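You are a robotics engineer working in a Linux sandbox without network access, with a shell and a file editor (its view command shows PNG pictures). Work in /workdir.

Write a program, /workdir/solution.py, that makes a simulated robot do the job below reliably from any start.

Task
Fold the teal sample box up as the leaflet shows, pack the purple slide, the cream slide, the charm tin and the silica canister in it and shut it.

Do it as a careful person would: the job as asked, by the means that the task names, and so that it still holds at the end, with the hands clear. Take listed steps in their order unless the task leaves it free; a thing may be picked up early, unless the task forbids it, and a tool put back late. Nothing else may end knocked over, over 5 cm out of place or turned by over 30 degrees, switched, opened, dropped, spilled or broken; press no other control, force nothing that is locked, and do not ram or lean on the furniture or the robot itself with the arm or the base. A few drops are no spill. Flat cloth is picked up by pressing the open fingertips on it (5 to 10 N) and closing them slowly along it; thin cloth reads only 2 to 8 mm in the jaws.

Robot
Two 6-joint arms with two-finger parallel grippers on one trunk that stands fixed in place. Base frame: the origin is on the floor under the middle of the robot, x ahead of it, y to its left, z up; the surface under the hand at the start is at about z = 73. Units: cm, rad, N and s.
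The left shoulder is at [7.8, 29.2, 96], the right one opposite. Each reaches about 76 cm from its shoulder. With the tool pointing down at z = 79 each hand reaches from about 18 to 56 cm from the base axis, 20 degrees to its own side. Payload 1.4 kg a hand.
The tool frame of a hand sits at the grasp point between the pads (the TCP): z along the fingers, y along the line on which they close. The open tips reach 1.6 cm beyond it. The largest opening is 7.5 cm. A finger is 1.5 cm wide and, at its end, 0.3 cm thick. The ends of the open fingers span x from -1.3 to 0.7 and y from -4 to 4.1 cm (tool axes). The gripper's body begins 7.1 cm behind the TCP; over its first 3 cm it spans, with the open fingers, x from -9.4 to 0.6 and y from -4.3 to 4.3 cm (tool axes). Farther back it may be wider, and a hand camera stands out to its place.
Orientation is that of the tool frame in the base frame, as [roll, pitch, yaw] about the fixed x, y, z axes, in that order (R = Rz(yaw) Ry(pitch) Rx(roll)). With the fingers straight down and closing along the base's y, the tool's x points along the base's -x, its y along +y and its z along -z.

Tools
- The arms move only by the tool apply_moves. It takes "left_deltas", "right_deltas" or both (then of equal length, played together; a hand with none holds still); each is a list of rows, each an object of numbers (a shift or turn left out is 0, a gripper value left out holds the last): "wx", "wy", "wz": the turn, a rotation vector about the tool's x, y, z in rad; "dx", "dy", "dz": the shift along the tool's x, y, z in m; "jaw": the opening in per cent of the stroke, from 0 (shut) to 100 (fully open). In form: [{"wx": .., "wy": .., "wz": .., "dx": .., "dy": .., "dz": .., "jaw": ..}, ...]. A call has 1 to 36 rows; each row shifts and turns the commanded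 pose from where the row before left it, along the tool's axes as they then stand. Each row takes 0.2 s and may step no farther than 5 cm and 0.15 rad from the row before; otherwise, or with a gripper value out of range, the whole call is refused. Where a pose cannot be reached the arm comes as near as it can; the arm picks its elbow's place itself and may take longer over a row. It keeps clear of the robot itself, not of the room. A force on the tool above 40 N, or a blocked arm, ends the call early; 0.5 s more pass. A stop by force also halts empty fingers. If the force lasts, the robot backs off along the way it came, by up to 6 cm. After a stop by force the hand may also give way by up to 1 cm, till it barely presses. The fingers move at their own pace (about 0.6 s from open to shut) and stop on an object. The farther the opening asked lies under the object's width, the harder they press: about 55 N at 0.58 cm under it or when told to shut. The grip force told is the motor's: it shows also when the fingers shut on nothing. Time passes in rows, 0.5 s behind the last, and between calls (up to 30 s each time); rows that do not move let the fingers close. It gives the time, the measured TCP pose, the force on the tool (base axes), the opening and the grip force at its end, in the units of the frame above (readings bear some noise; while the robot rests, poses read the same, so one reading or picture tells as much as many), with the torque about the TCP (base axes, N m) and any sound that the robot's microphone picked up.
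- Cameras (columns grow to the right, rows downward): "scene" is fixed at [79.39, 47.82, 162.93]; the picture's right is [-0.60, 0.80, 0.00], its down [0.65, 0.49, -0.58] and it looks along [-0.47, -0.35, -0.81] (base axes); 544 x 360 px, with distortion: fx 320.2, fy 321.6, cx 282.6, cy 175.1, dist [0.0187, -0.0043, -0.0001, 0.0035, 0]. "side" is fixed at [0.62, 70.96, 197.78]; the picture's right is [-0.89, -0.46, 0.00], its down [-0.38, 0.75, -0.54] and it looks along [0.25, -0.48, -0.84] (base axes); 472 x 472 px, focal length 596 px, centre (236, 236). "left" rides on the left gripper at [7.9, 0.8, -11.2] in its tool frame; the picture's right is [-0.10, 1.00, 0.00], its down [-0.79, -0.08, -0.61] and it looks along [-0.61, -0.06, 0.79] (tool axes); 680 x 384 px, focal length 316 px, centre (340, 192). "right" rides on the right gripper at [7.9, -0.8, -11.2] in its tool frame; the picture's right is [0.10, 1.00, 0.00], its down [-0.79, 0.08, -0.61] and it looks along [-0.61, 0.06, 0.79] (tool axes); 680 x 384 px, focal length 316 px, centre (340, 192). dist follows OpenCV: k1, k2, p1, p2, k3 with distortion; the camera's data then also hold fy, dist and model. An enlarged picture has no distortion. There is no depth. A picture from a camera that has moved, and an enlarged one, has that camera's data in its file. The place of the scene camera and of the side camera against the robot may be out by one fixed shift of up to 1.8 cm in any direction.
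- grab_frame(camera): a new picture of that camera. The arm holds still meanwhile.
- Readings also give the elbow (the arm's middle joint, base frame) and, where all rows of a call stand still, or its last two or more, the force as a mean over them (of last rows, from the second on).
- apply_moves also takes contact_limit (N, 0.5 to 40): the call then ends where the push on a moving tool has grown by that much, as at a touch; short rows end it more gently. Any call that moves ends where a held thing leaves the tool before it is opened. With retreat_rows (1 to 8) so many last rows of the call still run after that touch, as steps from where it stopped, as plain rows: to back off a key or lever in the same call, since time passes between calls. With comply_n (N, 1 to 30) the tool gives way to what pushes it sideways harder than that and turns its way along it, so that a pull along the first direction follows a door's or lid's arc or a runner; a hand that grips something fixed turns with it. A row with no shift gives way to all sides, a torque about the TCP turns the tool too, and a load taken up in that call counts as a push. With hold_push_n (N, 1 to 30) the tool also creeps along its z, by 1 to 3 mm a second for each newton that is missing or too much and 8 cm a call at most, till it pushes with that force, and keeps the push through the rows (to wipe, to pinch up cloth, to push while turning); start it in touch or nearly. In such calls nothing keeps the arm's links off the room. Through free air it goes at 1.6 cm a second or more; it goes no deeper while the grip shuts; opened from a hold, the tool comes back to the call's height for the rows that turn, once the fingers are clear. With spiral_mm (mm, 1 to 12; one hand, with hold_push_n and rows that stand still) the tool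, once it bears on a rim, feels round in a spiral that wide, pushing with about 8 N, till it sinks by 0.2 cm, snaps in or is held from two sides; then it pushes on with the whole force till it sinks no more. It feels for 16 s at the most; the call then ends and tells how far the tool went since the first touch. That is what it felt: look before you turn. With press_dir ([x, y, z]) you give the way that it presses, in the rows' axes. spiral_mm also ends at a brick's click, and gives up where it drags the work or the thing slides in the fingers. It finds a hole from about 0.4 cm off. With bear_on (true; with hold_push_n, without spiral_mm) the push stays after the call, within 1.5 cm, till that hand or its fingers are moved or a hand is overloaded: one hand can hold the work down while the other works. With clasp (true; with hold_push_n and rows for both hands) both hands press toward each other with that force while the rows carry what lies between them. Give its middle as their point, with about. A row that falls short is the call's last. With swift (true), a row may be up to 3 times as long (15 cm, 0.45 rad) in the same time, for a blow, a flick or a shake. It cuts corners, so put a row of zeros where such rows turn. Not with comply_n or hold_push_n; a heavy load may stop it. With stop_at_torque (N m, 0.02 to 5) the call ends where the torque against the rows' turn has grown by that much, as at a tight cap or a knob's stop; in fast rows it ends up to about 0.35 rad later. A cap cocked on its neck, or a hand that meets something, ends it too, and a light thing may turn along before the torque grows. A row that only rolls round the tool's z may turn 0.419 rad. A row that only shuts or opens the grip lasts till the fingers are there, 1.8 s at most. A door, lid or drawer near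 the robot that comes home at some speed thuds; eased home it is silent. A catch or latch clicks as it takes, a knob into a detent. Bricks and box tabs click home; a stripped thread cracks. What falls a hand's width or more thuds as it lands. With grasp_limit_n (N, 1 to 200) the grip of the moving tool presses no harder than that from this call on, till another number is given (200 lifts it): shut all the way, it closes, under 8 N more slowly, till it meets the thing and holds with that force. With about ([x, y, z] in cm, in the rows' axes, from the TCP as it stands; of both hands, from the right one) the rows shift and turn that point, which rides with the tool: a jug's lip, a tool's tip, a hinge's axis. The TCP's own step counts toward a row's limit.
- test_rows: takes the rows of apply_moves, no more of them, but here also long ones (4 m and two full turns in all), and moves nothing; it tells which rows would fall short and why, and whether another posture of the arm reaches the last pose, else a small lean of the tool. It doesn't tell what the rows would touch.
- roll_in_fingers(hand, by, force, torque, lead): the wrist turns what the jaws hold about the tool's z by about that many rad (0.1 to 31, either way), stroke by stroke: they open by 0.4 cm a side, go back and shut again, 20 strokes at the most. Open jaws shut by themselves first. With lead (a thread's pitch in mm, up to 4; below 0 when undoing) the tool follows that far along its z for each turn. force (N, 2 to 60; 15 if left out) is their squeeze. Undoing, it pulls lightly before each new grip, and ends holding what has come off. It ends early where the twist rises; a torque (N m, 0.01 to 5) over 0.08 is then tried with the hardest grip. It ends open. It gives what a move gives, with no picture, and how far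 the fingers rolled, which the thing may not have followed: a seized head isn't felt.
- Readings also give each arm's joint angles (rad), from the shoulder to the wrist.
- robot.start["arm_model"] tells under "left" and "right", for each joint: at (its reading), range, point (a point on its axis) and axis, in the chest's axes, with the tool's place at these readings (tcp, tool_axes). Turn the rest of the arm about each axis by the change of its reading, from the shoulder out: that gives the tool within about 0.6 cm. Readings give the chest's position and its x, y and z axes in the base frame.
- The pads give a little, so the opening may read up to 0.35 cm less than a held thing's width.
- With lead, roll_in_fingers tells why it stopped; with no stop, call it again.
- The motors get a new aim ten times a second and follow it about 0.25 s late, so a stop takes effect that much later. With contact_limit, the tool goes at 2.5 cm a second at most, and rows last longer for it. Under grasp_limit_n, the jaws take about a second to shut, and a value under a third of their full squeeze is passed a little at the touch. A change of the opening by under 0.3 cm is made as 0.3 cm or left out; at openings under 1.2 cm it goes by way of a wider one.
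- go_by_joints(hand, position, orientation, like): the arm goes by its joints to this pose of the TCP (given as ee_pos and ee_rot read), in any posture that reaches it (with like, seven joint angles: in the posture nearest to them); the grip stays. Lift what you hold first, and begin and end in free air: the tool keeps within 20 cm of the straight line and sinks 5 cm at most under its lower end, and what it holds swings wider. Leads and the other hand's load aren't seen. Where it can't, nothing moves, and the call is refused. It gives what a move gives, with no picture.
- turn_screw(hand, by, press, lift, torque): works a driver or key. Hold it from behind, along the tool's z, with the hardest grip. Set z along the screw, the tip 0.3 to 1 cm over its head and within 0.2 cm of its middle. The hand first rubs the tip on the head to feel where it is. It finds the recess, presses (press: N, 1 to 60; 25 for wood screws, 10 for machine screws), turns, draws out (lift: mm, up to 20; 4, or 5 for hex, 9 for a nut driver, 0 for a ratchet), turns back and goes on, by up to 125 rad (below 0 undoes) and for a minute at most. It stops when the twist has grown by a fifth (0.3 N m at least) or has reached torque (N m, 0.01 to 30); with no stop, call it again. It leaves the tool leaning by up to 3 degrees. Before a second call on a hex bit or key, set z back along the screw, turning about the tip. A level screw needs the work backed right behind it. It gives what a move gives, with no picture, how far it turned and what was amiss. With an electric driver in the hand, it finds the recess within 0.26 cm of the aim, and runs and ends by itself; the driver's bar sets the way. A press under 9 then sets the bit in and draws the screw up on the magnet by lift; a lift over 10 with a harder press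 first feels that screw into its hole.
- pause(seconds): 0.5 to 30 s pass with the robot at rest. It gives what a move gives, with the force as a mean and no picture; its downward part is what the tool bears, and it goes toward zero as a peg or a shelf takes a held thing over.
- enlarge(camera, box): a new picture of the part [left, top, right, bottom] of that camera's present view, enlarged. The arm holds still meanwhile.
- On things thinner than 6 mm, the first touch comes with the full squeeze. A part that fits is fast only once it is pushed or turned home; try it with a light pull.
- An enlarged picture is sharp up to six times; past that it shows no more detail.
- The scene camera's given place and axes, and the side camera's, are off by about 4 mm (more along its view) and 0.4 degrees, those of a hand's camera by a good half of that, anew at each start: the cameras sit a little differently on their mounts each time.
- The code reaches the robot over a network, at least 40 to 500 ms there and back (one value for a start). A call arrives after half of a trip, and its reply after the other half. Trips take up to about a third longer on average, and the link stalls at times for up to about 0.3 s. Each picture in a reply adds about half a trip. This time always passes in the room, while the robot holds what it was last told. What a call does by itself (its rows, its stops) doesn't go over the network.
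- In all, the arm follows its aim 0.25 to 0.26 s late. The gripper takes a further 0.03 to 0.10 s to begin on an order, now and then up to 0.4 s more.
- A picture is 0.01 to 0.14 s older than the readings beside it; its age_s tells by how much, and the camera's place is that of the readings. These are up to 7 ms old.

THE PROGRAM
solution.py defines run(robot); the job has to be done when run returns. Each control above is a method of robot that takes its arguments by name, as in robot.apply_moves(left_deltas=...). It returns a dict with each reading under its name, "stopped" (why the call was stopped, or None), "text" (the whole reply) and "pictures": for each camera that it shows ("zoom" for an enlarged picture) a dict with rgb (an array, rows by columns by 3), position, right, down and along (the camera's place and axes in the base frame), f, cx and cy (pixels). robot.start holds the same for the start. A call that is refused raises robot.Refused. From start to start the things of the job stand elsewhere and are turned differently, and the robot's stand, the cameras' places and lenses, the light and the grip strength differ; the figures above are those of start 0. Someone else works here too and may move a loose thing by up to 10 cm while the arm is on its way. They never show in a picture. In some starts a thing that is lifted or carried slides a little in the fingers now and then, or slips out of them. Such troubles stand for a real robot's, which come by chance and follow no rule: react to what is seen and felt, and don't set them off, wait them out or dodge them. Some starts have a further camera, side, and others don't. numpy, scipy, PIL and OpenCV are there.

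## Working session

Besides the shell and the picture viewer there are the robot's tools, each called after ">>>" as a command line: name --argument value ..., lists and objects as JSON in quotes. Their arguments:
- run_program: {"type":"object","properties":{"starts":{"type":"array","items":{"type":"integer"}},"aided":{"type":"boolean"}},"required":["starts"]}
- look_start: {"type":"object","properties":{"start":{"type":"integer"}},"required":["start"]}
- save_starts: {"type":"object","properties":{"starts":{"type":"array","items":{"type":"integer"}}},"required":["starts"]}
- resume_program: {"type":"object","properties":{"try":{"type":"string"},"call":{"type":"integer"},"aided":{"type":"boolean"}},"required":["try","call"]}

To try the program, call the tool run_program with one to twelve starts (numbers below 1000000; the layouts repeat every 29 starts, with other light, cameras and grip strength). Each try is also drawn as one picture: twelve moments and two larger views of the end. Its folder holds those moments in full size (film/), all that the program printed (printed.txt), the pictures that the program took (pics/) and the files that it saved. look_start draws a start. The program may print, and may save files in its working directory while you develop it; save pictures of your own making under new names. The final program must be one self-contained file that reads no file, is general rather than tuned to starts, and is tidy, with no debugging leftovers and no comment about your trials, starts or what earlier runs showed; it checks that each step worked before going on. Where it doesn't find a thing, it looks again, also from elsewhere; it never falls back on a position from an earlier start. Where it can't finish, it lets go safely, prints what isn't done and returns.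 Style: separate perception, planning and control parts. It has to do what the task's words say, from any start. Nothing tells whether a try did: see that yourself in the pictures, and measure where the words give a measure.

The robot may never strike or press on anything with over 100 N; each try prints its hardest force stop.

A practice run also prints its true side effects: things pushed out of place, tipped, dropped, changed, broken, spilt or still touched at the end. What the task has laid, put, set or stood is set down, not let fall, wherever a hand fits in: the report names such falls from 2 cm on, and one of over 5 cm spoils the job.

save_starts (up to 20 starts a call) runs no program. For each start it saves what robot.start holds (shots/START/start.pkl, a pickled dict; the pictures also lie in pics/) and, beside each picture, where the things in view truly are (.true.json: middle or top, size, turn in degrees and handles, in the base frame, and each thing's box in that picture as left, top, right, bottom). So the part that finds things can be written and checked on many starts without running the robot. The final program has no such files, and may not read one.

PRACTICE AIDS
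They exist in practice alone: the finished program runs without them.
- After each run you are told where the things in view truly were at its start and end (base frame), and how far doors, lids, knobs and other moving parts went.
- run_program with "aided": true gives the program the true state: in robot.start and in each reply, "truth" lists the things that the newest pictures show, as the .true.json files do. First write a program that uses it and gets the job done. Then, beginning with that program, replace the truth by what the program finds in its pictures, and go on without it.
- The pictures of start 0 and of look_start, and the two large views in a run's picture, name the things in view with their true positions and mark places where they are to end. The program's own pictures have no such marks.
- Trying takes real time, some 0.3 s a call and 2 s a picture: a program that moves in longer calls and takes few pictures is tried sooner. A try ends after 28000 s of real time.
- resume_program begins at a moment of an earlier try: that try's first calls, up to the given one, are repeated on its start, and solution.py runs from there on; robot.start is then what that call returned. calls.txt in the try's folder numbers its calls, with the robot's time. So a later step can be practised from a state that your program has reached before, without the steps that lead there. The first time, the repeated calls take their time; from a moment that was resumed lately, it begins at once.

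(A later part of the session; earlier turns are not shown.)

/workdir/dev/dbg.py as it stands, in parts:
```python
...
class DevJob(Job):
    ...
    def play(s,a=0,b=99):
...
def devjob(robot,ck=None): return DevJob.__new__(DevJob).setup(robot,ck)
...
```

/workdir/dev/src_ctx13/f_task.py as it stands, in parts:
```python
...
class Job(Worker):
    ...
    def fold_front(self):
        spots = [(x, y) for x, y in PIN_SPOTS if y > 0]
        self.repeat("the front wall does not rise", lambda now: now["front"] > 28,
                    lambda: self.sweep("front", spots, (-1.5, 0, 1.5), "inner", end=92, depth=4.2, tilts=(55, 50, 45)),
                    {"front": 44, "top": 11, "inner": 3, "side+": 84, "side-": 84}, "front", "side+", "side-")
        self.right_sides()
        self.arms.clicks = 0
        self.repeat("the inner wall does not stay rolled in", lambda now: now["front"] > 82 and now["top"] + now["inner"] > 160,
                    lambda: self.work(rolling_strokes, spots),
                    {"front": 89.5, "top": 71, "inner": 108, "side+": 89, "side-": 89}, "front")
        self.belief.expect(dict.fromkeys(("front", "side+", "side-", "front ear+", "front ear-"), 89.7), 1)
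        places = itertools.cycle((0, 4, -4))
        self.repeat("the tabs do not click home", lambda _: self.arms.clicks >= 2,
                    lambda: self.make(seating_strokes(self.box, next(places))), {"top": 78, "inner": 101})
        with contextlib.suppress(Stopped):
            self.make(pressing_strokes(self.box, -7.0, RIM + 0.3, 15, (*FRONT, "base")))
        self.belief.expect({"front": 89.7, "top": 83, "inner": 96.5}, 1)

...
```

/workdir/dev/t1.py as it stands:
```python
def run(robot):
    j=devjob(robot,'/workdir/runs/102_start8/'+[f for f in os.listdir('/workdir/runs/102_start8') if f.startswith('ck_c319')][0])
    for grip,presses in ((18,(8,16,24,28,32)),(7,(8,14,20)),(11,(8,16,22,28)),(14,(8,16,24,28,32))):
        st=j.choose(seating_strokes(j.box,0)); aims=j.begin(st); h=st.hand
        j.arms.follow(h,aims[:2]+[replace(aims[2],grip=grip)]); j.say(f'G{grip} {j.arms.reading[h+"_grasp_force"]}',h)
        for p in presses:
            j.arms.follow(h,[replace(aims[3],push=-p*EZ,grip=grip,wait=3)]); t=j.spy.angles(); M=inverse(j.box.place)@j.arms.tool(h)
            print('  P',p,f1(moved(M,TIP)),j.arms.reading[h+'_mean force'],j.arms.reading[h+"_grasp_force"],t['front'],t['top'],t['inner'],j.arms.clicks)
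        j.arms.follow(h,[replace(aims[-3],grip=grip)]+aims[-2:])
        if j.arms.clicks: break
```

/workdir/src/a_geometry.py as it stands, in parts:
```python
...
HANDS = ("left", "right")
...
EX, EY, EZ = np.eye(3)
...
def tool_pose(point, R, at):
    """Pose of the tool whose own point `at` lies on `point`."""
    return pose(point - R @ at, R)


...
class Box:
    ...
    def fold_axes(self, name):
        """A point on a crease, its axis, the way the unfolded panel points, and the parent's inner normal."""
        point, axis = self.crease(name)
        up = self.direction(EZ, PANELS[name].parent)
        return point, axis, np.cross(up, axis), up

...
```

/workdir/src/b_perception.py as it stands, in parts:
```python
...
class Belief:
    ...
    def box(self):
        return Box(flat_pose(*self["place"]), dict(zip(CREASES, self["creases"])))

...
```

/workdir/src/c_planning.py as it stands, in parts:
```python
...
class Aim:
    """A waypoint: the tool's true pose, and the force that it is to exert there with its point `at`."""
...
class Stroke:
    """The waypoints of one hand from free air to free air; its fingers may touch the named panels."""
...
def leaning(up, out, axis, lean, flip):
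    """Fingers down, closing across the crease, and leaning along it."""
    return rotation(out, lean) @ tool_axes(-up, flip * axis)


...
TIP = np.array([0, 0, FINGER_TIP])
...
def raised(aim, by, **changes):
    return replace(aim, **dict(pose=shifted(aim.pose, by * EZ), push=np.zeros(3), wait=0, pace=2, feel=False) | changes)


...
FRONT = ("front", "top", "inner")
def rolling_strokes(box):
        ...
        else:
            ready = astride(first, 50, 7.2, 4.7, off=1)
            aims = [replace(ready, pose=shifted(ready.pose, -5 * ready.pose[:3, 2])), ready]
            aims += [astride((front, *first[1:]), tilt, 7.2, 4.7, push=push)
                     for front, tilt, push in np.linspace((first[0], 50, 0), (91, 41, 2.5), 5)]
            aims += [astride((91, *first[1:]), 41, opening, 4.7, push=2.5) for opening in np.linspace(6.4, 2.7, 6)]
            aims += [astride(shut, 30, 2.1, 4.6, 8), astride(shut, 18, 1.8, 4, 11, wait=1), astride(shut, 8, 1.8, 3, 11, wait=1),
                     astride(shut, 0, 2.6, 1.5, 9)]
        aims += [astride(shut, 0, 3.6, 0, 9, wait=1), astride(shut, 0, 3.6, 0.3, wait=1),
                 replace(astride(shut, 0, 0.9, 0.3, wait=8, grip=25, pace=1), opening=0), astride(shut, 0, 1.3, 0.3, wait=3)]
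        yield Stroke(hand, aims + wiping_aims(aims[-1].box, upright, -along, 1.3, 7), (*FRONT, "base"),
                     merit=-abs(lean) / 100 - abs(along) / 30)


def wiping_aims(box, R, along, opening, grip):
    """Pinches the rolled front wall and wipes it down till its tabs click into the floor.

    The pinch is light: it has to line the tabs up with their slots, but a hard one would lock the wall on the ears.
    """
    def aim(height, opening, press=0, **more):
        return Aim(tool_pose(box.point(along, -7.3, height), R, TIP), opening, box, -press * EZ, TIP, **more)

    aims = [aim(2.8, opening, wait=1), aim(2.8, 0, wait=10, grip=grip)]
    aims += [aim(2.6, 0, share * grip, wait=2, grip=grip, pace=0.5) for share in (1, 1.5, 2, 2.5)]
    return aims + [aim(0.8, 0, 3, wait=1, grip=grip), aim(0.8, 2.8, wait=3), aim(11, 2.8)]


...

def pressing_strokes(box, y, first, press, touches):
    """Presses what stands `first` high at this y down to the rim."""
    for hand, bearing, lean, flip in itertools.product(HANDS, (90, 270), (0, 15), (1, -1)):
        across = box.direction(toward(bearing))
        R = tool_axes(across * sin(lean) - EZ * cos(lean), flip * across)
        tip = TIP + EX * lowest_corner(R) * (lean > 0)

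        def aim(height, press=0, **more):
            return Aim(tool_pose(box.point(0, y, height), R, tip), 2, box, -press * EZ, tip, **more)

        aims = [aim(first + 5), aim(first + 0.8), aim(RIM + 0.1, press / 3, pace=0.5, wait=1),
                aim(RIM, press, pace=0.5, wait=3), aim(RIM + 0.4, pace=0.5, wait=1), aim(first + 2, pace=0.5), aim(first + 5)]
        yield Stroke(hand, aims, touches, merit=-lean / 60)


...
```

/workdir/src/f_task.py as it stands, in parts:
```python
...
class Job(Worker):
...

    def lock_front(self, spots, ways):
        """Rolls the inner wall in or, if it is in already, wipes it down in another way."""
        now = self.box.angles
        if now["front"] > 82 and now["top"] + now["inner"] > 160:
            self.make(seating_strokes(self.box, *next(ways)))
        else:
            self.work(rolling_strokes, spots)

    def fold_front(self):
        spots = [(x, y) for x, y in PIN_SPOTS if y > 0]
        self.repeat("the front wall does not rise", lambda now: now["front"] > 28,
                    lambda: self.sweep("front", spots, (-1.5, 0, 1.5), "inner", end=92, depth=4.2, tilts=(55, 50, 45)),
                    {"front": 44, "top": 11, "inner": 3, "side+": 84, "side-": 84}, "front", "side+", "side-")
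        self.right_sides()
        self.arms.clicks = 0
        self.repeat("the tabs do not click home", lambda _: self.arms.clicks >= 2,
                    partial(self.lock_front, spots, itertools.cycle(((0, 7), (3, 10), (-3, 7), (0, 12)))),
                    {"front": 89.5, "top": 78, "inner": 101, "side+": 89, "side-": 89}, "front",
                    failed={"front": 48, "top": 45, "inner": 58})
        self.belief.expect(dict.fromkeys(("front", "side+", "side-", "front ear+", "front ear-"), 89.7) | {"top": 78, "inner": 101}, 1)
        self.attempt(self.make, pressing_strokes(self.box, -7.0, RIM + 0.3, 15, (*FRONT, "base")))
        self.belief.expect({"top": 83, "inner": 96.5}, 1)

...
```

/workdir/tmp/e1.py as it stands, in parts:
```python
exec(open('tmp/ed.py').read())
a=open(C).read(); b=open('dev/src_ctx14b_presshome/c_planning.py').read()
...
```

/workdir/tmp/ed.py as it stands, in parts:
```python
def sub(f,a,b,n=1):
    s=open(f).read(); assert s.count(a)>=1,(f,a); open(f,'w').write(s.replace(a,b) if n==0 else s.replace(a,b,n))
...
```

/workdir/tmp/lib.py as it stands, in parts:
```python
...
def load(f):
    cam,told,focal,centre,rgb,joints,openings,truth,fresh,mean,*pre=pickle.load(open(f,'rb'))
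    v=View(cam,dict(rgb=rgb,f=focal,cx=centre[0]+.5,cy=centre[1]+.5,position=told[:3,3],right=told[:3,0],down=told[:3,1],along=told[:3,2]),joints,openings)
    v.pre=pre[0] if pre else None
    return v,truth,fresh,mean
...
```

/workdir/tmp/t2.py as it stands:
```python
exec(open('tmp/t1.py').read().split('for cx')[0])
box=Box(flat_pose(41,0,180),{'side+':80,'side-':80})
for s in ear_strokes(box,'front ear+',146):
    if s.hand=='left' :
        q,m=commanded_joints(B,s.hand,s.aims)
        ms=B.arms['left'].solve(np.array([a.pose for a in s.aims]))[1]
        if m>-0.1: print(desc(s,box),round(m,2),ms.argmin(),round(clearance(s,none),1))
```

```bash
cd /workdir && cat dev/t2.py && cat dev/dbg.py dev/full.py && cat tmp/seat.sh && cat runs/111_start4/printed.txt | head -60
```

```text
def run(robot):
    j=devjob(robot,'/workdir/runs/109_start4/ck_c327_3.pkl'); j.arms.clicks=0
    st=j.choose(s for s in seating_strokes(j.box,0,7) if s.merit==0); aims=j.begin(st); h=st.hand; R=aims[1].pose[:3,:3]; box=j.box
    def do(tag,height,opening,press=0,**more):
        j.arms.follow(h,[Aim(tool_pose(box.point(0,-7.3,height),R,TIP),opening,box,-press*EZ,TIP,**more)])
        if tag: tab(j,h,tag)
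    do('',2,3,wait=2)
    for w in (0.8,0.7,0.6,0.5):
        do('',2,1.5,wait=3); do(f'close {w}',2,w,wait=6)
        for p in (10,16,21,25,29):
            do(f'  P{p}',1.9,w,p,wait=2,pace=.5)
            if j.arms.clicks: break
        do('',1,w,2,wait=1); do('open',1,1.5,wait=3)
        if j.arms.clicks: break
    do('',9,2)


# ---------------------------------------------------------------- development only
import pickle, sys, time, os, traceback
np.set_printoptions(precision=2, suppress=True, linewidth=200)
TRUE_NAMES={'front':'front wall','top':'wall top','inner':'inner wall','back':'back wall','lid':'lid','flap':'lid flap','side+':'right side','side-':'left side','front ear+':'right front ear','front ear-':'left front ear','back ear+':'right back ear','back ear-':'left back ear','wing+':'right lid wing','wing-':'left lid wing'}
def short(n): return ''.join(w[0] for w in n[:-1].split())+n[-1] if n[-1] in '+-' else n
def f1(v): return '['+' '.join(f'{x:.1f}' for x in v)+']'
def f2(v): return '['+' '.join(f'{x:.2f}' for x in v)+']'
MUTE=set(); LOUD=False; CHEAT=False
class Spy:
    """wraps the robot: counts calls, keeps the truth, logs"""
    def __init__(s,robot,n=0):
        s.r=robot; s.start=robot.start; s.n=n; s.truth={}; s.fresh=set(); s.log=open('log.txt','w'); s.see(robot.start); s.Refused=robot.Refused; s.views=[]; s.mute=MUTE
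    def see(s,r):
        if r.get('truth'):
            t={t['name'].replace('teal sample box','').strip() or 'box':t for t in r['truth']}; s.truth.update(t); s.fresh=set(t)
    def __getattr__(s,name):
        def call(**kw):
            r=getattr(s.r,name)(**kw); s.n+=1; s.see(r)
            if name=='test_rows': s.log.write(f"{s.n} test {[ (k,v[:150]) for k,v in r.items() if 'short' in k]}\n")
            elif name!='grab_frame' and name!='enlarge':
                snd=[l for l in r['text'].split('\n') if 'sound' in l.lower() or 'heard' in l.lower() or 'click' in l.lower()]
                if 'out of reach' in r['text']: snd+=[re.sub(r'[\[\]]','',l)[:300] for l in r['text'].split('\n') if 'out of reach' in l]
                s.log.write(f"{s.n} {name} {[k for k in kw]} {r['stopped']} {snd} {s.line()}\n")
                if LOUD and (snd or r['stopped']): print('   call',s.n,r['stopped'],snd)
                if LOUD and 'out of reach' in r['text']: print('   call',s.n,[l[:400] for l in r['text'].split('\n') if 'out of reach' in l])
            s.log.flush(); return r
        return call
    def angles(s): return {k:s.truth[v]['now'] for k,v in TRUE_NAMES.items() if v in s.truth}
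    def place(s): b=s.truth['box']; return [b['centre'][0],b['centre'][1],b['yaw']]
    def line(s):
        if 'box' not in s.truth: return ''
        b=s.truth['box']
        return f1(s.place())+(f" t{b['tilt']}" if b['tilt'] else '')+' '+' '.join(f"{short(k)}={a:.0f}"+('' if TRUE_NAMES[k] in s.fresh else '?') for k,a in s.angles().items() if abs(a)>0.5 and k not in s.mute)
def cheat(belief,spy):
    belief.forget(belief.slots['place'],(.04,.04,.3),spy.place()); belief.expect(spy.angles(),0.5)
def drawn(view,box,k=1):
    im=cv2.resize(view.rgb,None,fx=k,fy=k,interpolation=cv2.INTER_CUBIC)
    for c in cv2.findContours(view.hidden,cv2.RETR_LIST,cv2.CHAIN_APPROX_SIMPLE)[0]: cv2.polylines(im,[c*k],True,(90,90,255),1)
    for n,p in PANELS.items():
        X=moved(box.frames[n],lifted(p.outline,CARD/2))
        for a,b in zip(X,np.roll(X,-1,0)):
            if view.local(a)[2]>2 and view.local(b)[2]>2:
                cv2.line(im,*[tuple(int(t) for t in np.round(((view.pixels(q)+.5)*k-.5)*8)) for q in(a,b)],(255,255,0),1,cv2.LINE_AA,3)
    return im
def save_png(name,im): cv2.imwrite(name,im[...,::-1])
def dump_state(spy,belief,arms,name,extra=None):
    st=dict(spy.start); st['pictures']={h:{k:v for k,v in st['pictures'][h].items() if k!='rgb'} for h in HANDS}
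    pickle.dump(dict(n=spy.n,start=st,mean=belief.mean,cov=belief.cov,last=belief.last_joints,cmd=arms.commands,told=arms.told_openings,grips=arms.grips,reading={k:v for k,v in arms.reading.items() if k!='pictures'},truth=spy.truth,extra=extra),open(f'ck_{name}.pkl','wb'))
    if name!=str(name) or name[0]!='c': spy.log.write(f'{spy.n} CK {name}\n')
def load_state(robot,path):
    d=pickle.load(open(path,'rb')); spy=Spy(robot,d['n']); spy.start=d['start']; spy.truth=d['truth']|spy.truth
    belief=Belief(d['start']); belief.mean,belief.cov,belief.last_joints=d['mean'],d['cov'],d['last']
    arms=Arms(spy,belief); arms.take(d['reading']); arms.commands,arms.told_openings,arms.grips=d['cmd'],d['told'],d['grips']
    return spy,belief,arms,d['extra']
def desc(s,box=None):
    T=s.aims[min(2,len(s.aims)-1)].pose
    if box: T=inverse(box.place)@T
    return f"{s.hand} m={s.merit:.2f} p={f1(T[:3,3])} z={f2(T[:3,2])} x={f2(T[:3,0])}"
class DevJob(Job):
    def setup(s,robot,ck=None):
        if ck:
            s.spy,s.belief,s.arms,extra=load_state(robot,ck); s.view=s.table=None; s.samples={}; s.other_shapes=[]; s.tried=[]
            if extra:
                s.table=Table.__new__(Table); s.table.__dict__.update(extra['table'])
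                s.samples={x.name:x.at(extra['samples'][x.name]) for x in SAMPLES if x.name in extra['samples']}
                s.belief.cameras=extra['cameras']; s.arms.clicks=extra.get('clicks',0)
        else:
            s.spy=Spy(robot); Job.__init__(s,s.spy)
        s.tally=[]; return s
    def note(s,*a): s.spy.log.write(f"{s.spy.n} ## "+' '.join(map(str,a))+'\n'); s.spy.log.flush()
    def repeat(s,what,done,move,expected,*watched,**kw):
        n=[0]
        def counted():
            n[0]+=1; s.note('TRY',what,watched,n[0]); s.ck(f'c{s.spy.n}_{getattr(s,"step",1)-1}')
            try: move()
            except Stopped as e: s.note('STOPPED',e); s.tally.append('!'+str(e)[:60]); raise
        try: Job.repeat(s,what,done,counted,expected,*watched,**kw)
        finally:
            if n[0]: s.tally.append((short(watched[0]) if watched else what.split()[1])+(f"={s.box.angles[watched[0]]:.0f}" if watched else '')+(f'x{n[0]}' if n[0]>1 else ''))
    def drag(s,goal): s.note('DRAG',f1(place_of(s.box.place)),f1(goal)); Job.drag(s,goal)
    def begin(s,stroke): s.note('BEGIN',desc(stroke,stroke.aims[0].box)); return Job.begin(s,stroke)
    def carry(s,sample,places,into_box):
        s.note('CARRY',sample.name,f1(sample.place),into_box); s.tally.append(sample.name[:4]+('>box' if into_box else '>table'))
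        try: Job.carry(s,sample,places,into_box)
        except Stopped as e: s.note('STOPPED',e); s.tally.append('!'+str(e)[:60]); raise
        except Unreachable as e: s.tally.append('(no way)'); raise
    def take_up(s,g):
        s.note('GRASP',desc(g)); r=Job.take_up(s,g); s.note('HELD',r,s.arms.openings[g.hand]); return r
    def sighted(s,views,sample):
        r=Job.sighted(s,views,sample); t=s.spy.truth.get(sample.name)
        s.note('SIGHT',sample.name,r and f1(r.place),t and f1([*t['centre'],t['yaw'],t['tilt']])); return r
    def items(s):
        B=inverse(flat_pose(*s.spy.place())) if 'box' in s.spy.truth else np.eye(4)
        return ' '.join(f"{x.name[:4]}{f1(moved(B,s.spy.truth[x.name]['centre']))}"+(f"t{s.spy.truth[x.name]['tilt']}" if s.spy.truth[x.name]['tilt'] else '') for x in SAMPLES if x.name in s.spy.truth)
    def play(s,a=0,b=99):
        for i,(name,step) in list(enumerate(s.steps()))[a:b]:
            t=time.time(); s.note('STEP',name); s.tally=[]; s.step=i
            try: step()
            except (Unfinished,Stopped) as e:
                print('FAIL',name,s.spy.n,e,*s.tally,s.spy.line()); s.withdraw(); return False
            except Exception: print('CRASH',name,s.spy.n,traceback.format_exc()[-900:]); return False
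            if s.tally or i==0: print(i,f'c{s.spy.n}',*s.tally,*([f1(place_of(s.table.frame))] if i==0 else []))
            s.ck(i)
        s.park(*HANDS); print('END',s.spy.line(),s.items()); return True
    def look(s,hand,*a,**k):
        pre=copy.deepcopy((s.belief.mean,s.belief.cov,s.belief.last_joints)); fit=Job.look(s,hand,*a,**k); v=s.view
        e=s.belief['place']-s.spy.place() if 'box' in s.spy.truth else np.zeros(3); e[2]=wrapped(e[2])
        t=s.spy.angles(); bad=' '.join(f"{short(n)}{s.box.angles[n]:.0f}/{t[n]:.0f}" for n in t if TRUE_NAMES[n] in s.spy.fresh and abs(t[n]-s.box.angles[n])>3)
        s.spy.log.write(f"{s.spy.n} LOOK {hand} {fit.share() if fit else -1:.2f} n{fit.fitting.sum() if fit else 0} err{f1(e)} {bad}\n")
        cv2.imwrite(f'v{s.spy.n:03d}_{hand}.jpg',drawn(v,s.box)[...,::-1])
        pickle.dump((v.camera,v.told,v.focal,v.centre,v.rgb,v.joints,v.openings,s.spy.truth,s.spy.fresh,s.belief.mean,pre),open(f'v{s.spy.n:03d}_{hand}.vw','wb'))
        if CHEAT:
            wrong={n:t[n] for n in t if TRUE_NAMES[n] in s.spy.fresh and abs(t[n]-s.box.angles[n])>max(4,2*s.belief.spread(n))}
            if wrong: s.belief.expect(wrong,1); s.tally.append('~'+','.join(short(n) for n in wrong)+f'@{s.spy.n}')
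        return fit
    def sync(s,tag=''):
        s.spy.grab_frame(camera='scene'); print(tag,s.spy.n,s.spy.line())
    def ck(s,name): dump_state(s.spy,s.belief,s.arms,name,dict(table=s.table.__dict__,samples={k:v.place for k,v in s.samples.items()},cameras=s.belief.cameras,clicks=s.arms.clicks) if s.table else None)
    def say(s,tag,h):
        M=inverse(s.box.place)@s.arms.tool(h); w=s.arms.openings[h]; r=s.arms.reading
        print(tag,*[f1(moved(M,(-.45,sg*w/2,1.6))) for sg in(1,-1)],'w',w,'F',np.round(s.box.place[:3,:3].T@r.get(h+'_mean force',r[h+'_ft_force']),0),s.spy.line())
def devjob(robot,ck=None): return DevJob.__new__(DevJob).setup(robot,ck)
_take=Arms.take
def _logged_take(s,r):
    _take(s,r)
    if hasattr(s,'commands') and isinstance(s.robot,Spy):
        s.robot.log.write('      '+' | '.join(f"{h[0]} gap {gap(s.commands[h],s.poses[h])[0]:.1f} {np.degrees(gap(s.commands[h],s.poses[h])[1]):.0f}d F{f1(r.get(h+'_mean force',r[h+'_ft_force']))} w{s.openings[h]}" for h in HANDS)+'\n')
Arms.take=_logged_take
def stepwise(j,hand,aims,tag=''):
    for i,a in enumerate(aims):
        try: j.arms.follow(hand,[a])
        except Stopped as e: print('STOP',i,e); j.say(f'{tag}{i}',hand); return False
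        j.say(f'{tag}{i} g{gap(j.arms.commands[hand],j.arms.poses[hand])[0]:.1f}',hand)
    return True
_trail=Arms.trailing
def _logged_trail(s,hand,aim):
    r=_trail(s,hand,aim); s.robot.log.write(f'      feel push {np.linalg.norm(aim.push):.1f} lag {r[0]:.2f} give {r[1]:.2f}\n'); return r
Arms.trailing=_logged_trail
def steps(j,st,aims,names):
    orig=j.arms.pass_through; k=[0]
    def pt(d):
        (hand,batch),=d.items()
        for a in batch:
            orig({hand:[a]}); t=j.spy.angles(); M=inverse(j.box.place)@j.arms.tool(hand); w=j.arms.openings[hand]
            print(k[0],*[round(a.box.angles[n]) for n in names[:3]],'|',*[round(t[n]) for n in names],f1((moved(M,a.at)-moved(inverse(j.box.place)@a.pose,a.at))),f'w{w:.1f} G{j.arms.reading[hand+"_grasp_force"]:.0f} P{np.linalg.norm(a.push):.1f} g{gap(j.arms.commands[hand],j.arms.poses[hand])[0]:.1f}'); k[0]+=1
    j.arms.pass_through=pt
    try: j.arms.follow(st.hand,aims)
    finally: del j.arms.pass_through
def offjob(ck):
    class R: start={}; Refused=Exception
    os.makedirs('/workdir/tmp/mock',exist_ok=True); ck=os.path.abspath(ck); here=os.getcwd(); os.chdir('/workdir/tmp/mock'); j=devjob(R(),ck); os.chdir(here); return j
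def why(j,strokes,n=6):
    out=[]
    for s in strokes:
        s.joints,m,strain=commanded_joints(j.belief,s.hand,s.aims)
        ms=j.belief.arms[s.hand].solve(np.array([a.pose for a in s.aims]))[1]
        cs=[clearance(replace(s,aims=[a]),j.obstacles) for a in s.aims] if m>0 else [-9]
        out.append((min(m,.05)+min(min(cs),.5)/100,f"{desc(s,j.box)} margin {m:.2f}@{ms.argmin()} strain {strain:.2f} clear {min(cs):.1f}@{np.argmin(cs)}"))
    for _,l in sorted(out,reverse=True)[:n]: print(l)
def midjob(robot,run,ck,vw,n):
    """resume in the middle of a step: table and samples from a checkpoint, belief from before a look, arms at rest"""
    j=devjob(robot,f'/workdir/runs/{run}/ck_{ck}.pkl'); v=pickle.load(open(f'/workdir/runs/{run}/{vw}.vw','rb'))
    j.belief.mean,j.belief.cov,j.belief.last_joints=v[-1]; j.spy.truth=v[7]|{}; j.spy.see(robot.start); j.spy.n=n
    j.arms.take(robot.start); j.arms.commands=dict(j.arms.poses); j.arms.told_openings=dict(j.arms.openings); j.arms.grips=dict.fromkeys(HANDS,0)
    return j
def measured(j,hand,tag=''):
    """fingertips in the box's frame as a picture shows them, with the joints free"""
    b=copy.deepcopy(j.belief); v=j.arms.view(hand); b.expect(j.spy.angles(),1); b.carry_play(hand,v.joints[hand]); b.loosen((hand,'play'),np.radians([1]*6))
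    b.locate(v); hide_arms(v,b); fit=max((b.fit(v,b.mean,(30,20,12,8,8,5,3)[k:]) for k in(0,2,3)),key=Fit.score); b.mean=fit.mean; b.locate(v)
    cv2.imwrite(f'm{j.spy.n:03d}.jpg',drawn(v,b.box)[...,::-1]); w=j.arms.openings[hand]
    def tips(bb):
        M=inverse(bb.box.place)@bb.arms[hand].tool(bb.actual(hand,v.joints[hand])); return ' '.join(f2(moved(M,(lowest_corner(M[:3,:3]),sg*w/2,1.6))) for sg in(1,-1))
    print(tag,j.spy.n,f'{fit.share():.2f}','seen',tips(b),'read',tips(j.belief),'w',w,flush=True)
def tab(j,h,tag=''):
    t=j.spy.angles(); a=np.cumsum([t[n] for n in FRONT]); L=np.array([5.925,.65,5.875]); M=inverse(j.box.place)@j.arms.tool(h); r=j.arms.reading
    print(tag,f"{t['front']} {t['top']} {t['inner']} in {-L@np.cos(np.radians(a)):.2f} h {.125+L@np.sin(np.radians(a)):.2f} t{j.spy.truth['box']['tilt']} tip{f1(moved(M,TIP))} w{j.arms.openings[h]} G{r[h+'_grasp_force']:.0f} F{r.get(h+'_mean force',r[h+'_ft_force'])[2]:.0f} c{j.arms.clicks}",'STOP' if r['stopped'] else '')
CKS=[]
def run(robot):
    st=robot.start
    if not CKS or st.get('time_s',1)==0: return devjob(robot).play()
    def off(p):
        r=pickle.load(open(p,'rb'))['reading']
        return sum(np.linalg.norm(np.subtract(r[h+'_ee_pos'],st[h+'_ee_pos'])) for h in HANDS)+abs(r['time_s']-st['time_s'])/50
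    p=min(CKS,key=off); devjob(robot,p).play(int(p.split('_')[-1][:-4])+1)
for r in "$@"; do echo "== $r"; awk '/TRY the tabs/{f=1} /STEP the lid/{f=0} f' runs/$r/log.txt | awk '/^[0-9]+ apply/{l=$0; getline n; print l " ||" n; next} /BEGIN|TRY/{print}' | sed -E "s/apply_moves \[[^]]*\]//; s/s\+=.*\|\|/|/; s/None//; s/\?//g; s/front=//; s/top=//; s/inner=//; s/stopped in.*left the tool.*\] \[/LEFT [/; s/\[\] //; s/  +/ /g; s/\| r gap.*//; s/## //" | grep -E "BEGIN left|TRY|w[01]\.|heard|w2\.[78]" | cut -c1-130; done
close 0.8 89.9 69.3 109.5 in 0.73 h 0.41 t0 tip[0.1 -7.2 2.1] w0.98 G12 F1 c0 
  P10 89.8 74.5 105.7 in 0.61 h 0.35 t0 tip[0.1 -7.2 1.9] w0.91 G10 F11 c0 
  P16 89.7 80.3 100.1 in 0.60 h 0.29 t0 tip[0.1 -7.2 1.8] w0.91 G10 F17 c2 
open 89.6 79.8 99.4 in 0.72 h 0.30 t0 tip[0.1 -7.2 1.7] w1.52 G0 F2 c2 
```

```bash
cd /workdir && cp -r src dev/src_ctx15a && python3 - <<'E'
exec(open('tmp/ed.py').read())
sub(C,'''        aims += [astride(shut, 0, 3.6, 0, 9, wait=1), astride(shut, 0, 3.6, 0.3, wait=1),
                 replace(astride(shut, 0, 0.9, 0.3, wait=8, grip=25, pace=1), opening=0), astride(shut, 0, 1.3, 0.3, wait=3)]
        yield Stroke(hand, aims + wiping_aims(aims[-1].box, upright, -along, 1.3, 7), (*FRONT, "base"),
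''','''        aims += [astride(shut, 0, 3.6, 0, 9, wait=1), astride(shut, 0, 3.6, 0.3, wait=1)]
        aims += [astride(shut, 0, opening, 0.3, wait=wait) for opening, wait in ((2.8, 0), (2, 0), (1.3, 1), (0.7, 5), (1.6, 3))]
        yield Stroke(hand, aims + wiping_aims(aims[-1].box, upright, -along), (*FRONT, "base"),
''')
s=open(C).read(); a=s.index('def wiping_aims'); b=s.index('def pressing_strokes')
s=s[:a]+'''def wiping_aims(box, R, along):
    """Pinches the rolled front wall and wipes it down, so that its tabs click into the floor.

    The pinch has to line the tabs up with their slots, but a hard one would lock the wall on the ears.
    """
    def aim(height, opening, press=0, **more):
        return Aim(tool_pose(box.point(along, -7.3, height), R, TIP), opening, box, -press * EZ, TIP, **more)

    aims = []
    for pinch in (0.8, 0.68):
        aims += [aim(2, 1.6, wait=3), aim(2, pinch, wait=6)]
        aims += [aim(1.9, pinch, press, wait=2, pace=0.5) for press in (10, 16, 21, 25)]
        aims += [aim(1, pinch, 2, wait=1), aim(1, 1.6, wait=3)]
    return aims + [aim(1, 2.8, wait=1), aim(11, 2.8)]


def seating_strokes(box, along):
    point, axis, out, up = box.fold_axes("front")
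    for hand, lean, flip in itertools.product(HANDS, (-15, 0, 15), (1, -1)):
        aims = wiping_aims(box, leaning(up, out, axis, lean, flip), along)
        astride = replace(aims[0], opening=3.2, wait=1)
        yield Stroke(hand, [raised(astride, 9), astride, *aims], (*FRONT, "base"), merit=-abs(lean) / 25)


'''+s[b:]
open(C,'w').write(s)
sub(T,'''    def lock_front(self, spots, ways):
        """Rolls the inner wall in or, if it is in already, wipes it down in another way."""''','''    def lock_front(self, spots, places):
        """Rolls the inner wall in or, if it is in already, wipes it down at the next of the places."""''')
sub(T,'seating_strokes(self.box, *next(ways))','seating_strokes(self.box, next(places))')
sub(T,'itertools.cycle(((0, 7), (3, 10), (-3, 7), (0, 12)))','itertools.cycle((0, 3, -3))')
E
for s in 12 7 9 14 15 4; do grep -E " CK 3$" runs/109_start$s/log.txt; done
cat > dev/front.py <<'E'
CKS=['/workdir/runs/109_start%d/ck_3.pkl'%s for s in (12,7,9,14,15,4)]
def run(robot):
    st=robot.start
    def off(p):
        r=pickle.load(open(p,'rb'))['reading']
        return sum(np.linalg.norm(np.subtract(r[h+'_ee_pos'],st[h+'_ee_pos'])) for h in HANDS)+abs(r['time_s']-st['time_s'])/50
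    p=min(CKS,key=off); devjob(robot,p).play(4,5)
E
./mk.sh dev/front.py
awk '/STEP packing the purple/{f=1} /STEP packing the cream/{f=0} f' runs/109_start15/log.txt | cut -c1-220 | sed -E "s/s\+=.*//" | head -70; grep -n "^SAMPLES" -B3 -A12 src/a_geometry.py
```

```text
298 CK 3
290 CK 3
293 CK 3
284 CK 3
267 CK 3
266 CK 3
472 ## STEP packing the purple slide
473 apply_moves ['right_deltas'] None [] [43.7 6.7 176.0] front=90 top=89 inner=90 back=32? flap=54 
      l gap 0.4 0d F[1.1 0.1 -0.0] w7.49 | r gap 0.4 1d F[2.7 -0.3 1.2] w7.49
474 test []
475 apply_moves ['left_deltas'] None [] [43.7 6.7 176.0] front=90 top=89 inner=90 back=32? flap=54 
      l gap 0.3 1d F[-0.8 -0.3 0.7] w7.49 | r gap 0.4 1d F[1.1 -0.2 0.6] w7.49
476 LOOK left -1.00 n0 err[-0.4 1.1 1.6] top82/89 inner96/90
476 ## SIGHT purple slide [38.5 45.0 91.4] [40.4 44.0 75.2 89.0 0.0]
476 ## CARRY purple slide [38.5 45.0 91.4] True
477 test []
478 apply_moves ['left_deltas'] None [] [43.7 6.7 176.0] front=90 top=89 inner=90 back=32? flap=54 
      l gap 0.1 1d F[0.2 0.0 0.9] w7.18 | r gap 0.4 1d F[1.1 0.0 0.4] w7.49
479 LOOK left 0.96 n48 err[-0.5 1.1 1.7] top82/89 inner96/90
479 ## SIGHT purple slide [38.8 44.9 92.5] [40.4 44.0 75.2 89.0 0.0]
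479 ## GRASP left m=-0.10 p=[37.0 44.8 74.7] z=[0.00 0.00 -1.00] x=[-1.00 -0.04 0.00]
480 apply_moves ['left_deltas'] None [] [43.7 6.7 176.0] front=90 top=89 inner=90 back=32? flap=54 
      l gap 0.3 1d F[-0.7 -0.2 1.5] w7.18 | r gap 0.4 1d F[0.0 -0.3 0.9] w7.49
481 apply_moves ['left_deltas', 'grasp_limit_n'] None [] [43.7 6.7 176.0] front=90 top=89 inner=90 back=32? flap=54 
      l gap 0.3 1d F[-0.9 -0.2 2.2] w3.61 | r gap 0.4 1d F[1.0 -0.1 0.4] w7.49
482 apply_moves ['left_deltas'] None [] [43.7 6.7 176.0] front=90 top=89 inner=90 back=32? flap=54 
      l gap 0.8 0d F[3.8 1.6 -2.9] w3.61 | r gap 0.4 1d F[1.3 -0.1 -0.5] w7.49
482 ## HELD True 3.61
482 ## BEGIN left m=-0.12 p=[-0.4 -2.1 1.7] z=[0.00 0.00 -1.00] x=[1.00 -0.00 0.00]
483 apply_moves ['left_deltas'] None [] [43.7 6.7 176.0] front=90 top=89 inner=90 back=32 flap=54? 
      l gap 0.3 0d F[1.3 -0.2 0.5] w3.61 | r gap 0.4 1d F[0.6 -0.2 0.1] w7.49
484 LOOK left 0.85 n82 err[-0.5 1.1 1.7] top82/89 inner96/90
485 apply_moves ['left_deltas'] None [] [43.7 6.5 176.0] front=90 top=89 inner=90 back=31 flap=54? 
      l gap 0.9 1d F[-0.5 -0.4 -1.5] w5.21 | r gap 0.4 1d F[0.3 -0.1 0.4] w7.49
486 test []
487 apply_moves ['left_deltas', 'grasp_limit_n'] None [] [43.7 6.5 176.0] front=90 top=89 inner=90 back=31 flap=54? 
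      l gap 0.4 0d F[1.6 -0.5 0.4] w7.49 | r gap 0.4 1d F[0.9 0.2 -0.1] w7.49
488 LOOK left 0.96 n91 err[-0.5 1.2 1.8] top82/89 inner96/90
488 ## SIGHT purple slide [43.7 9.8 445.7] [44.3 8.8 75.5 84.0 0.0]
488 CK 6
301-        return moved(flat_pose(*self.place), np.vstack([points, points * (0.5, 0.8, 1)]))
302-
303-
304:SAMPLES = [Sample("purple slide", SLIDE, 2.4, (-2.3, -2.1)), Sample("cream slide", SLIDE, 2.4, (-2.3, 4.0)),
305-           Sample("charm tin", TIN, 1.75, (7.3, -2.0)), Sample("silica canister", CANISTER, 1.2, (7.5, 3.0))]
306-
307-
308-# ======================================================================================================
309-# Geometry: the arms
310-# ======================================================================================================
311-
312-FINGER_TIP = 1.6
313-FULL_OPENING = 7.5
314-MOTOR_GIVE = 1 / np.array([80, 80, 80, 10, 10, 10])  # rad per N m, seen in the readings
315-LINK_GIVE = np.radians([0, 0.05, 0.1, 0.6, 0.6, 0.3])  # rad per N m, hidden from the readings
316-
```

>>> resume_program --try "109_start4" --call 266 --aided true

```text
start 4: the program ran to its end; ended at 984 s after 83 calls; force stops 0; side effects: none; picture: runs/112_start4/film.png
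truly, at the start (base frame, cm): teal sample box middle [41.2, 5.8, 73.1], turned -179.0 degrees; purple slide middle [29.1, 44.7, 75.2], turned -108.0 degrees; teal sample box inside top [41.2, 5.6, 73.3], turned -179.0 degrees; cream slide middle [52.5, 45.4, 75.2], turned 34.0 degrees; charm tin middle [26.9, -25.5, 74.1], turned 13.0 degrees; silica canister middle [43.0, -36.8, 74.5], turned 57.0 degrees; teal sample box inner wall middle [41.0, 22.9, 73.1], turned to -0.0 degrees (shut 90.0, open 0.0); teal sample box right front ear middle [27.5, 15.8, 73.1], turned to -0.0 degrees (shut 90.0, open 0.0); teal sample box wall top middle [41.0, 19.7, 73.1], turned to -0.0 degrees (shut 90.0, open 0.0); teal sample box front wall middle [41.1, 16.4, 73.1], turned to -0.0 degrees (shut 90.0, open 0.0); teal sample box right side middle [27.6, 5.6, 73.1], turned to 0.0 degrees (shut 90.0, open 0.0); teal sample box right back ear middle [27.8, -4.7, 73.1], turned to 0.0 degrees (shut 90.0, open 0.0); teal sample box right lid wing middle [29.1, -15.5, 73.1], turned to 0.0 degrees (shut 90.0, open 0.0); teal sample box left front ear middle [54.7, 16.2, 73.1], turned to -0.0 degrees (shut 90.0, open 0.0); teal sample box back wall middle [41.4, -4.8, 73.1], turned to -0.0 degrees (shut 90.0, open 0.0); teal sample box lid middle [41.5, -14.9, 73.1], turned to -0.0 degrees (shut 90.0, open 0.0)
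truly, at the end (base frame, cm): teal sample box middle [39.2, 7.0, 73.2], turned -179.0 degrees; purple slide middle [29.1, 44.7, 75.2], turned -108.0 degrees; teal sample box inside top [39.2, 6.8, 73.3], turned -179.0 degrees; cream slide middle [52.5, 45.4, 75.2], turned 34.0 degrees; charm tin middle [26.9, -35.9, 74.1], turned 12.0 degrees; silica canister middle [43.0, -36.8, 74.5], turned 57.0 degrees; teal sample box wall top middle [39.1, 14.3, 79.1], turned to 85.2 degrees (shut 90.0, open 0.0); teal sample box lid flap middle [39.7, -23.4, 73.2], turned to 0.1 degrees (shut 90.0, open 0.0); teal sample box right front ear middle [31.3, 14.2, 76.2], turned to 89.6 degrees (shut 90.0, open 0.0); teal sample box front wall middle [39.1, 14.6, 76.1], turned to 89.5 degrees (shut 90.0, open 0.0); teal sample box inner wall middle [39.1, 13.9, 76.2], turned to 94.0 degrees (shut 90.0, open 0.0); teal sample box right lid wing middle [27.1, -14.3, 73.2], turned to 0.2 degrees (shut 90.0, open 0.0); teal sample box left front ear middle [46.8, 14.4, 76.1], turned to 89.6 degrees (shut 90.0, open 0.0); teal sample box lid middle [39.5, -13.8, 73.1], turned to 0.0 degrees (shut 90.0, open 0.0); teal sample box right side middle [28.5, 6.8, 76.1], turned to 89.0 degrees (shut 90.0, open 0.0); teal sample box left lid wing middle [52.0, -13.9, 73.2], turned to 0.2 degrees (shut 90.0, open 0.0)
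truly, parts that move: teal sample box inner wall turns from 90 (shut) to 0 (open) degrees: -0 at the start, -0 to 108.4 on the way, 94 at the end; teal sample box right front ear turns from 90 (shut) to 0 (open) degrees: -0 at the start, -13.6 to 172 on the way, 89.6 at the end; teal sample box wall top turns from 90 (shut) to 0 (open) degrees: -0 at the start, -0.1 to 90 on the way, 85.2 at the end; teal sample box front wall turns from 90 (shut) to 0 (open) degrees: -0 at the start, -0.2 to 90.7 on the way, 89.5 at the end; teal sample box right side turns from 90 (shut) to 0 (open) degrees: 0 at the start, 0 to 139.4 on the way, 89 at the end; teal sample box right back ear turns from 90 (shut) to 0 (open) degrees: 0 at the start, -13.8 to 172 on the way, 92.9 at the end; teal sample box right lid wing turns from 90 (shut) to 0 (open) degrees: 0 at the start, 0 to 0.3 on the way, 0.2 at the end; teal sample box left front ear turns from 90 (shut) to 0 (open) degrees: -0 at the start, -45.5 to 172 on the way, 89.6 at the end
4 c348 inner=6 front=43 front=88x3
END [39.2 7.0 -179.0] front=90 top=85 inner=94 s+=89 s-=90? fe+=90 fe-=90 be+=93? be-=89? purp[9.4 -37.9 2.2] crea[-14.0 -38.2 2.2] char[13.0 42.7 1.1] sili[-3.0 43.9 1.5]
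```

```bash
cd /workdir && awk '/STEP packing the cream/{f=1} f' runs/109_start15/log.txt | grep -E "##|LOOK|stopped" | cut -c1-220 | sed -E "s/s\+=.*//" | head -50; cat runs/109_start15/printed.txt; ls runs/109_start15 | grep -v -E "^(ck|v[0-9])"; grep -n -i -E "fall|let" runs/109_start15/*.txt | head
```

```text
488 ## STEP packing the cream slide
492 LOOK left -1.00 n0 err[-0.5 1.2 1.8] top82/89 inner96/90
492 ## SIGHT cream slide [54.0 42.2 212.4] [55.2 40.8 75.2 -151.0 0.0]
492 ## CARRY cream slide [54.0 42.2 212.4] True
495 LOOK left 1.00 n35 err[-0.5 1.2 1.8] top82/89 inner96/90
495 ## SIGHT cream slide [53.9 42.2 211.4] [55.2 40.8 75.2 -151.0 0.0]
495 ## GRASP left m=-0.00 p=[53.1 43.7 74.7] z=[0.00 0.00 -1.00] x=[-0.52 0.85 0.00]
498 ## HELD True 3.23
498 ## BEGIN left m=-0.73 p=[-0.6 4.0 1.7] z=[0.00 0.00 -1.00] x=[1.00 0.00 0.00]
501 LOOK left 0.88 n82 err[-0.5 1.2 1.8] top82/89 inner96/90
505 LOOK left 0.79 n55 err[-0.5 1.3 2.8] top82/89 inner96/90 be-93/86
505 ## SIGHT cream slide [45.4 3.5 267.7] [45.6 2.5 75.5 -96.0 0.0]
505 ## STEP packing the charm tin
509 LOOK right -1.00 n0 err[-0.5 1.3 2.8] top82/89 inner96/90
509 ## SIGHT charm tin [50.2 -47.5 0.0] [48.9 -48.5 74.1 -167.0 0.0]
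509 ## CARRY charm tin [50.2 -47.5 0.0] True
512 LOOK right -1.00 n0 err[-0.5 1.3 2.8] top82/89 inner96/90
512 ## SIGHT charm tin [50.1 -47.6 -0.0] [48.9 -48.5 74.1 -167.0 0.0]
512 ## GRASP right m=-0.05 p=[50.0 -48.0 74.7] z=[0.00 0.00 -1.00] x=[-0.26 -0.97 0.00]
515 ## HELD True 3.34
515 ## BEGIN right m=-1.84 p=[7.8 1.0 1.7] z=[0.00 0.00 -1.00] x=[1.00 -0.00 0.00]
517 LOOK right 0.87 n172 err[-0.5 1.3 2.6] top82/89 inner96/90 be-93/86
523 LOOK left -1.00 n0 err[-0.5 1.2 2.6] top82/89 inner96/90 be-93/86
523 ## SIGHT charm tin [35.1 6.8 -0.0] [35.7 6.2 74.4 114.0 0.0]
523 ## STEP packing the silica canister
527 LOOK right 0.75 n40 err[-0.5 1.2 2.6] top82/89 inner96/90
527 ## SIGHT silica canister [51.2 -35.1 -0.0] [50.2 -36.3 74.5 -135.0 0.0]
527 ## CARRY silica canister [51.2 -35.1 -0.0] True
530 LOOK right -1.00 n0 err[-0.5 1.2 2.6] top82/89 inner96/90 be-93/86
530 ## SIGHT silica canister [51.0 -35.4 -0.0] [50.2 -36.3 74.5 -135.0 0.0]
530 ## GRASP right m=-0.05 p=[51.0 -34.9 74.7] z=[0.00 0.00 -1.00] x=[0.00 1.00 0.00]
533 ## HELD True 2.32
533 ## BEGIN right m=-1.60 p=[6.5 5.5 1.7] z=[0.00 0.00 -1.00] x=[-0.00 1.00 0.00]
536 LOOK right 0.87 n125 err[-0.4 1.2 2.5] top82/89 inner96/90 be-92/86
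541 LOOK left 0.80 n66 err[-0.6 1.3 2.4] top82/89 inner96/90 be-92/86
541 ## SIGHT silica canister [36.8 3.4 0.0] [37.2 2.5 74.8 41.0 0.0]
541 ## STEP shutting the box
541 ## TRY the flap is not tucked in ('lid',) 1
544 ## BEGIN left m=0.00 p=[0.0 -8.1 7.7] z=[-0.00 0.50 -0.87] x=[0.00 0.87 0.50]
546 LOOK left 0.93 n112 err[-0.6 1.2 2.3] top82/89 inner96/90 be-92/86
547 ## BEGIN right m=0.00 p=[0.0 26.5 5.5] z=[-0.00 -0.78 -0.62] x=[1.00 -0.00 -0.00]
549 LOOK right 0.96 n164 err[-0.6 1.2 2.3] top82/89 inner96/90
557 LOOK left 0.91 n70 err[-0.6 1.2 2.3] top82/89 inner96/90
566 LOOK left 0.89 n237 err[-0.5 1.0 2.0] top82/89 inner96/90
566 ## TRY the lid is not down ('lid',) 1
567 ## BEGIN left m=0.00 p=[0.0 -3.0 7.8] z=[0.00 0.00 -1.00] x=[-0.00 -1.00 0.00]
569 LOOK left 0.79 n139 err[-0.4 1.0 1.9] top82/89 inner96/90
574 LOOK left 0.98 n200 err[-0.4 0.9 2.1] top82/89 inner96/90 flap93/85
578 LOOK right 0.93 n198 err[-0.3 1.5 1.9] top82/89 back97/88 lid82/95 flap93/85 be+93/90
0 c29 [24.5 -55.4 1.5]
1 c65 purp>table crea>table
2 c172 boxx2 s-=9 s-=90 box s+=15 s+=90
3 c267 fe+=94 be+=94 fe-=94 be-=93
4 c331 inner=6 front=43 front=90
5 c472 !stopped in row 11 (right hand): the arm was blocked (hand on w-=11x3 w-=95 w+=9 w+=91 flap=10 flap=53 back=31
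6 c488 purp>box
7 c505 crea>box
8 c523 char>box
9 c541 sili>box
10 c578 lid=87 lid=82
END [43.9 6.5 175.0] front=90 top=89 inner=90 back=88? lid=95 flap=85 s+=90 s-=91? fe+=90 fe-=90 be+=90? be-=90? w+=91 w-=94? purp[-0.5 -2.5 2.5] crea[-2.4 3.6 2.5] char[8.1 0.8 1.4] sili[6.3 4.4 1.8]
calls.txt
film
film.png
log.txt
pics
printed.txt
solution.py
```

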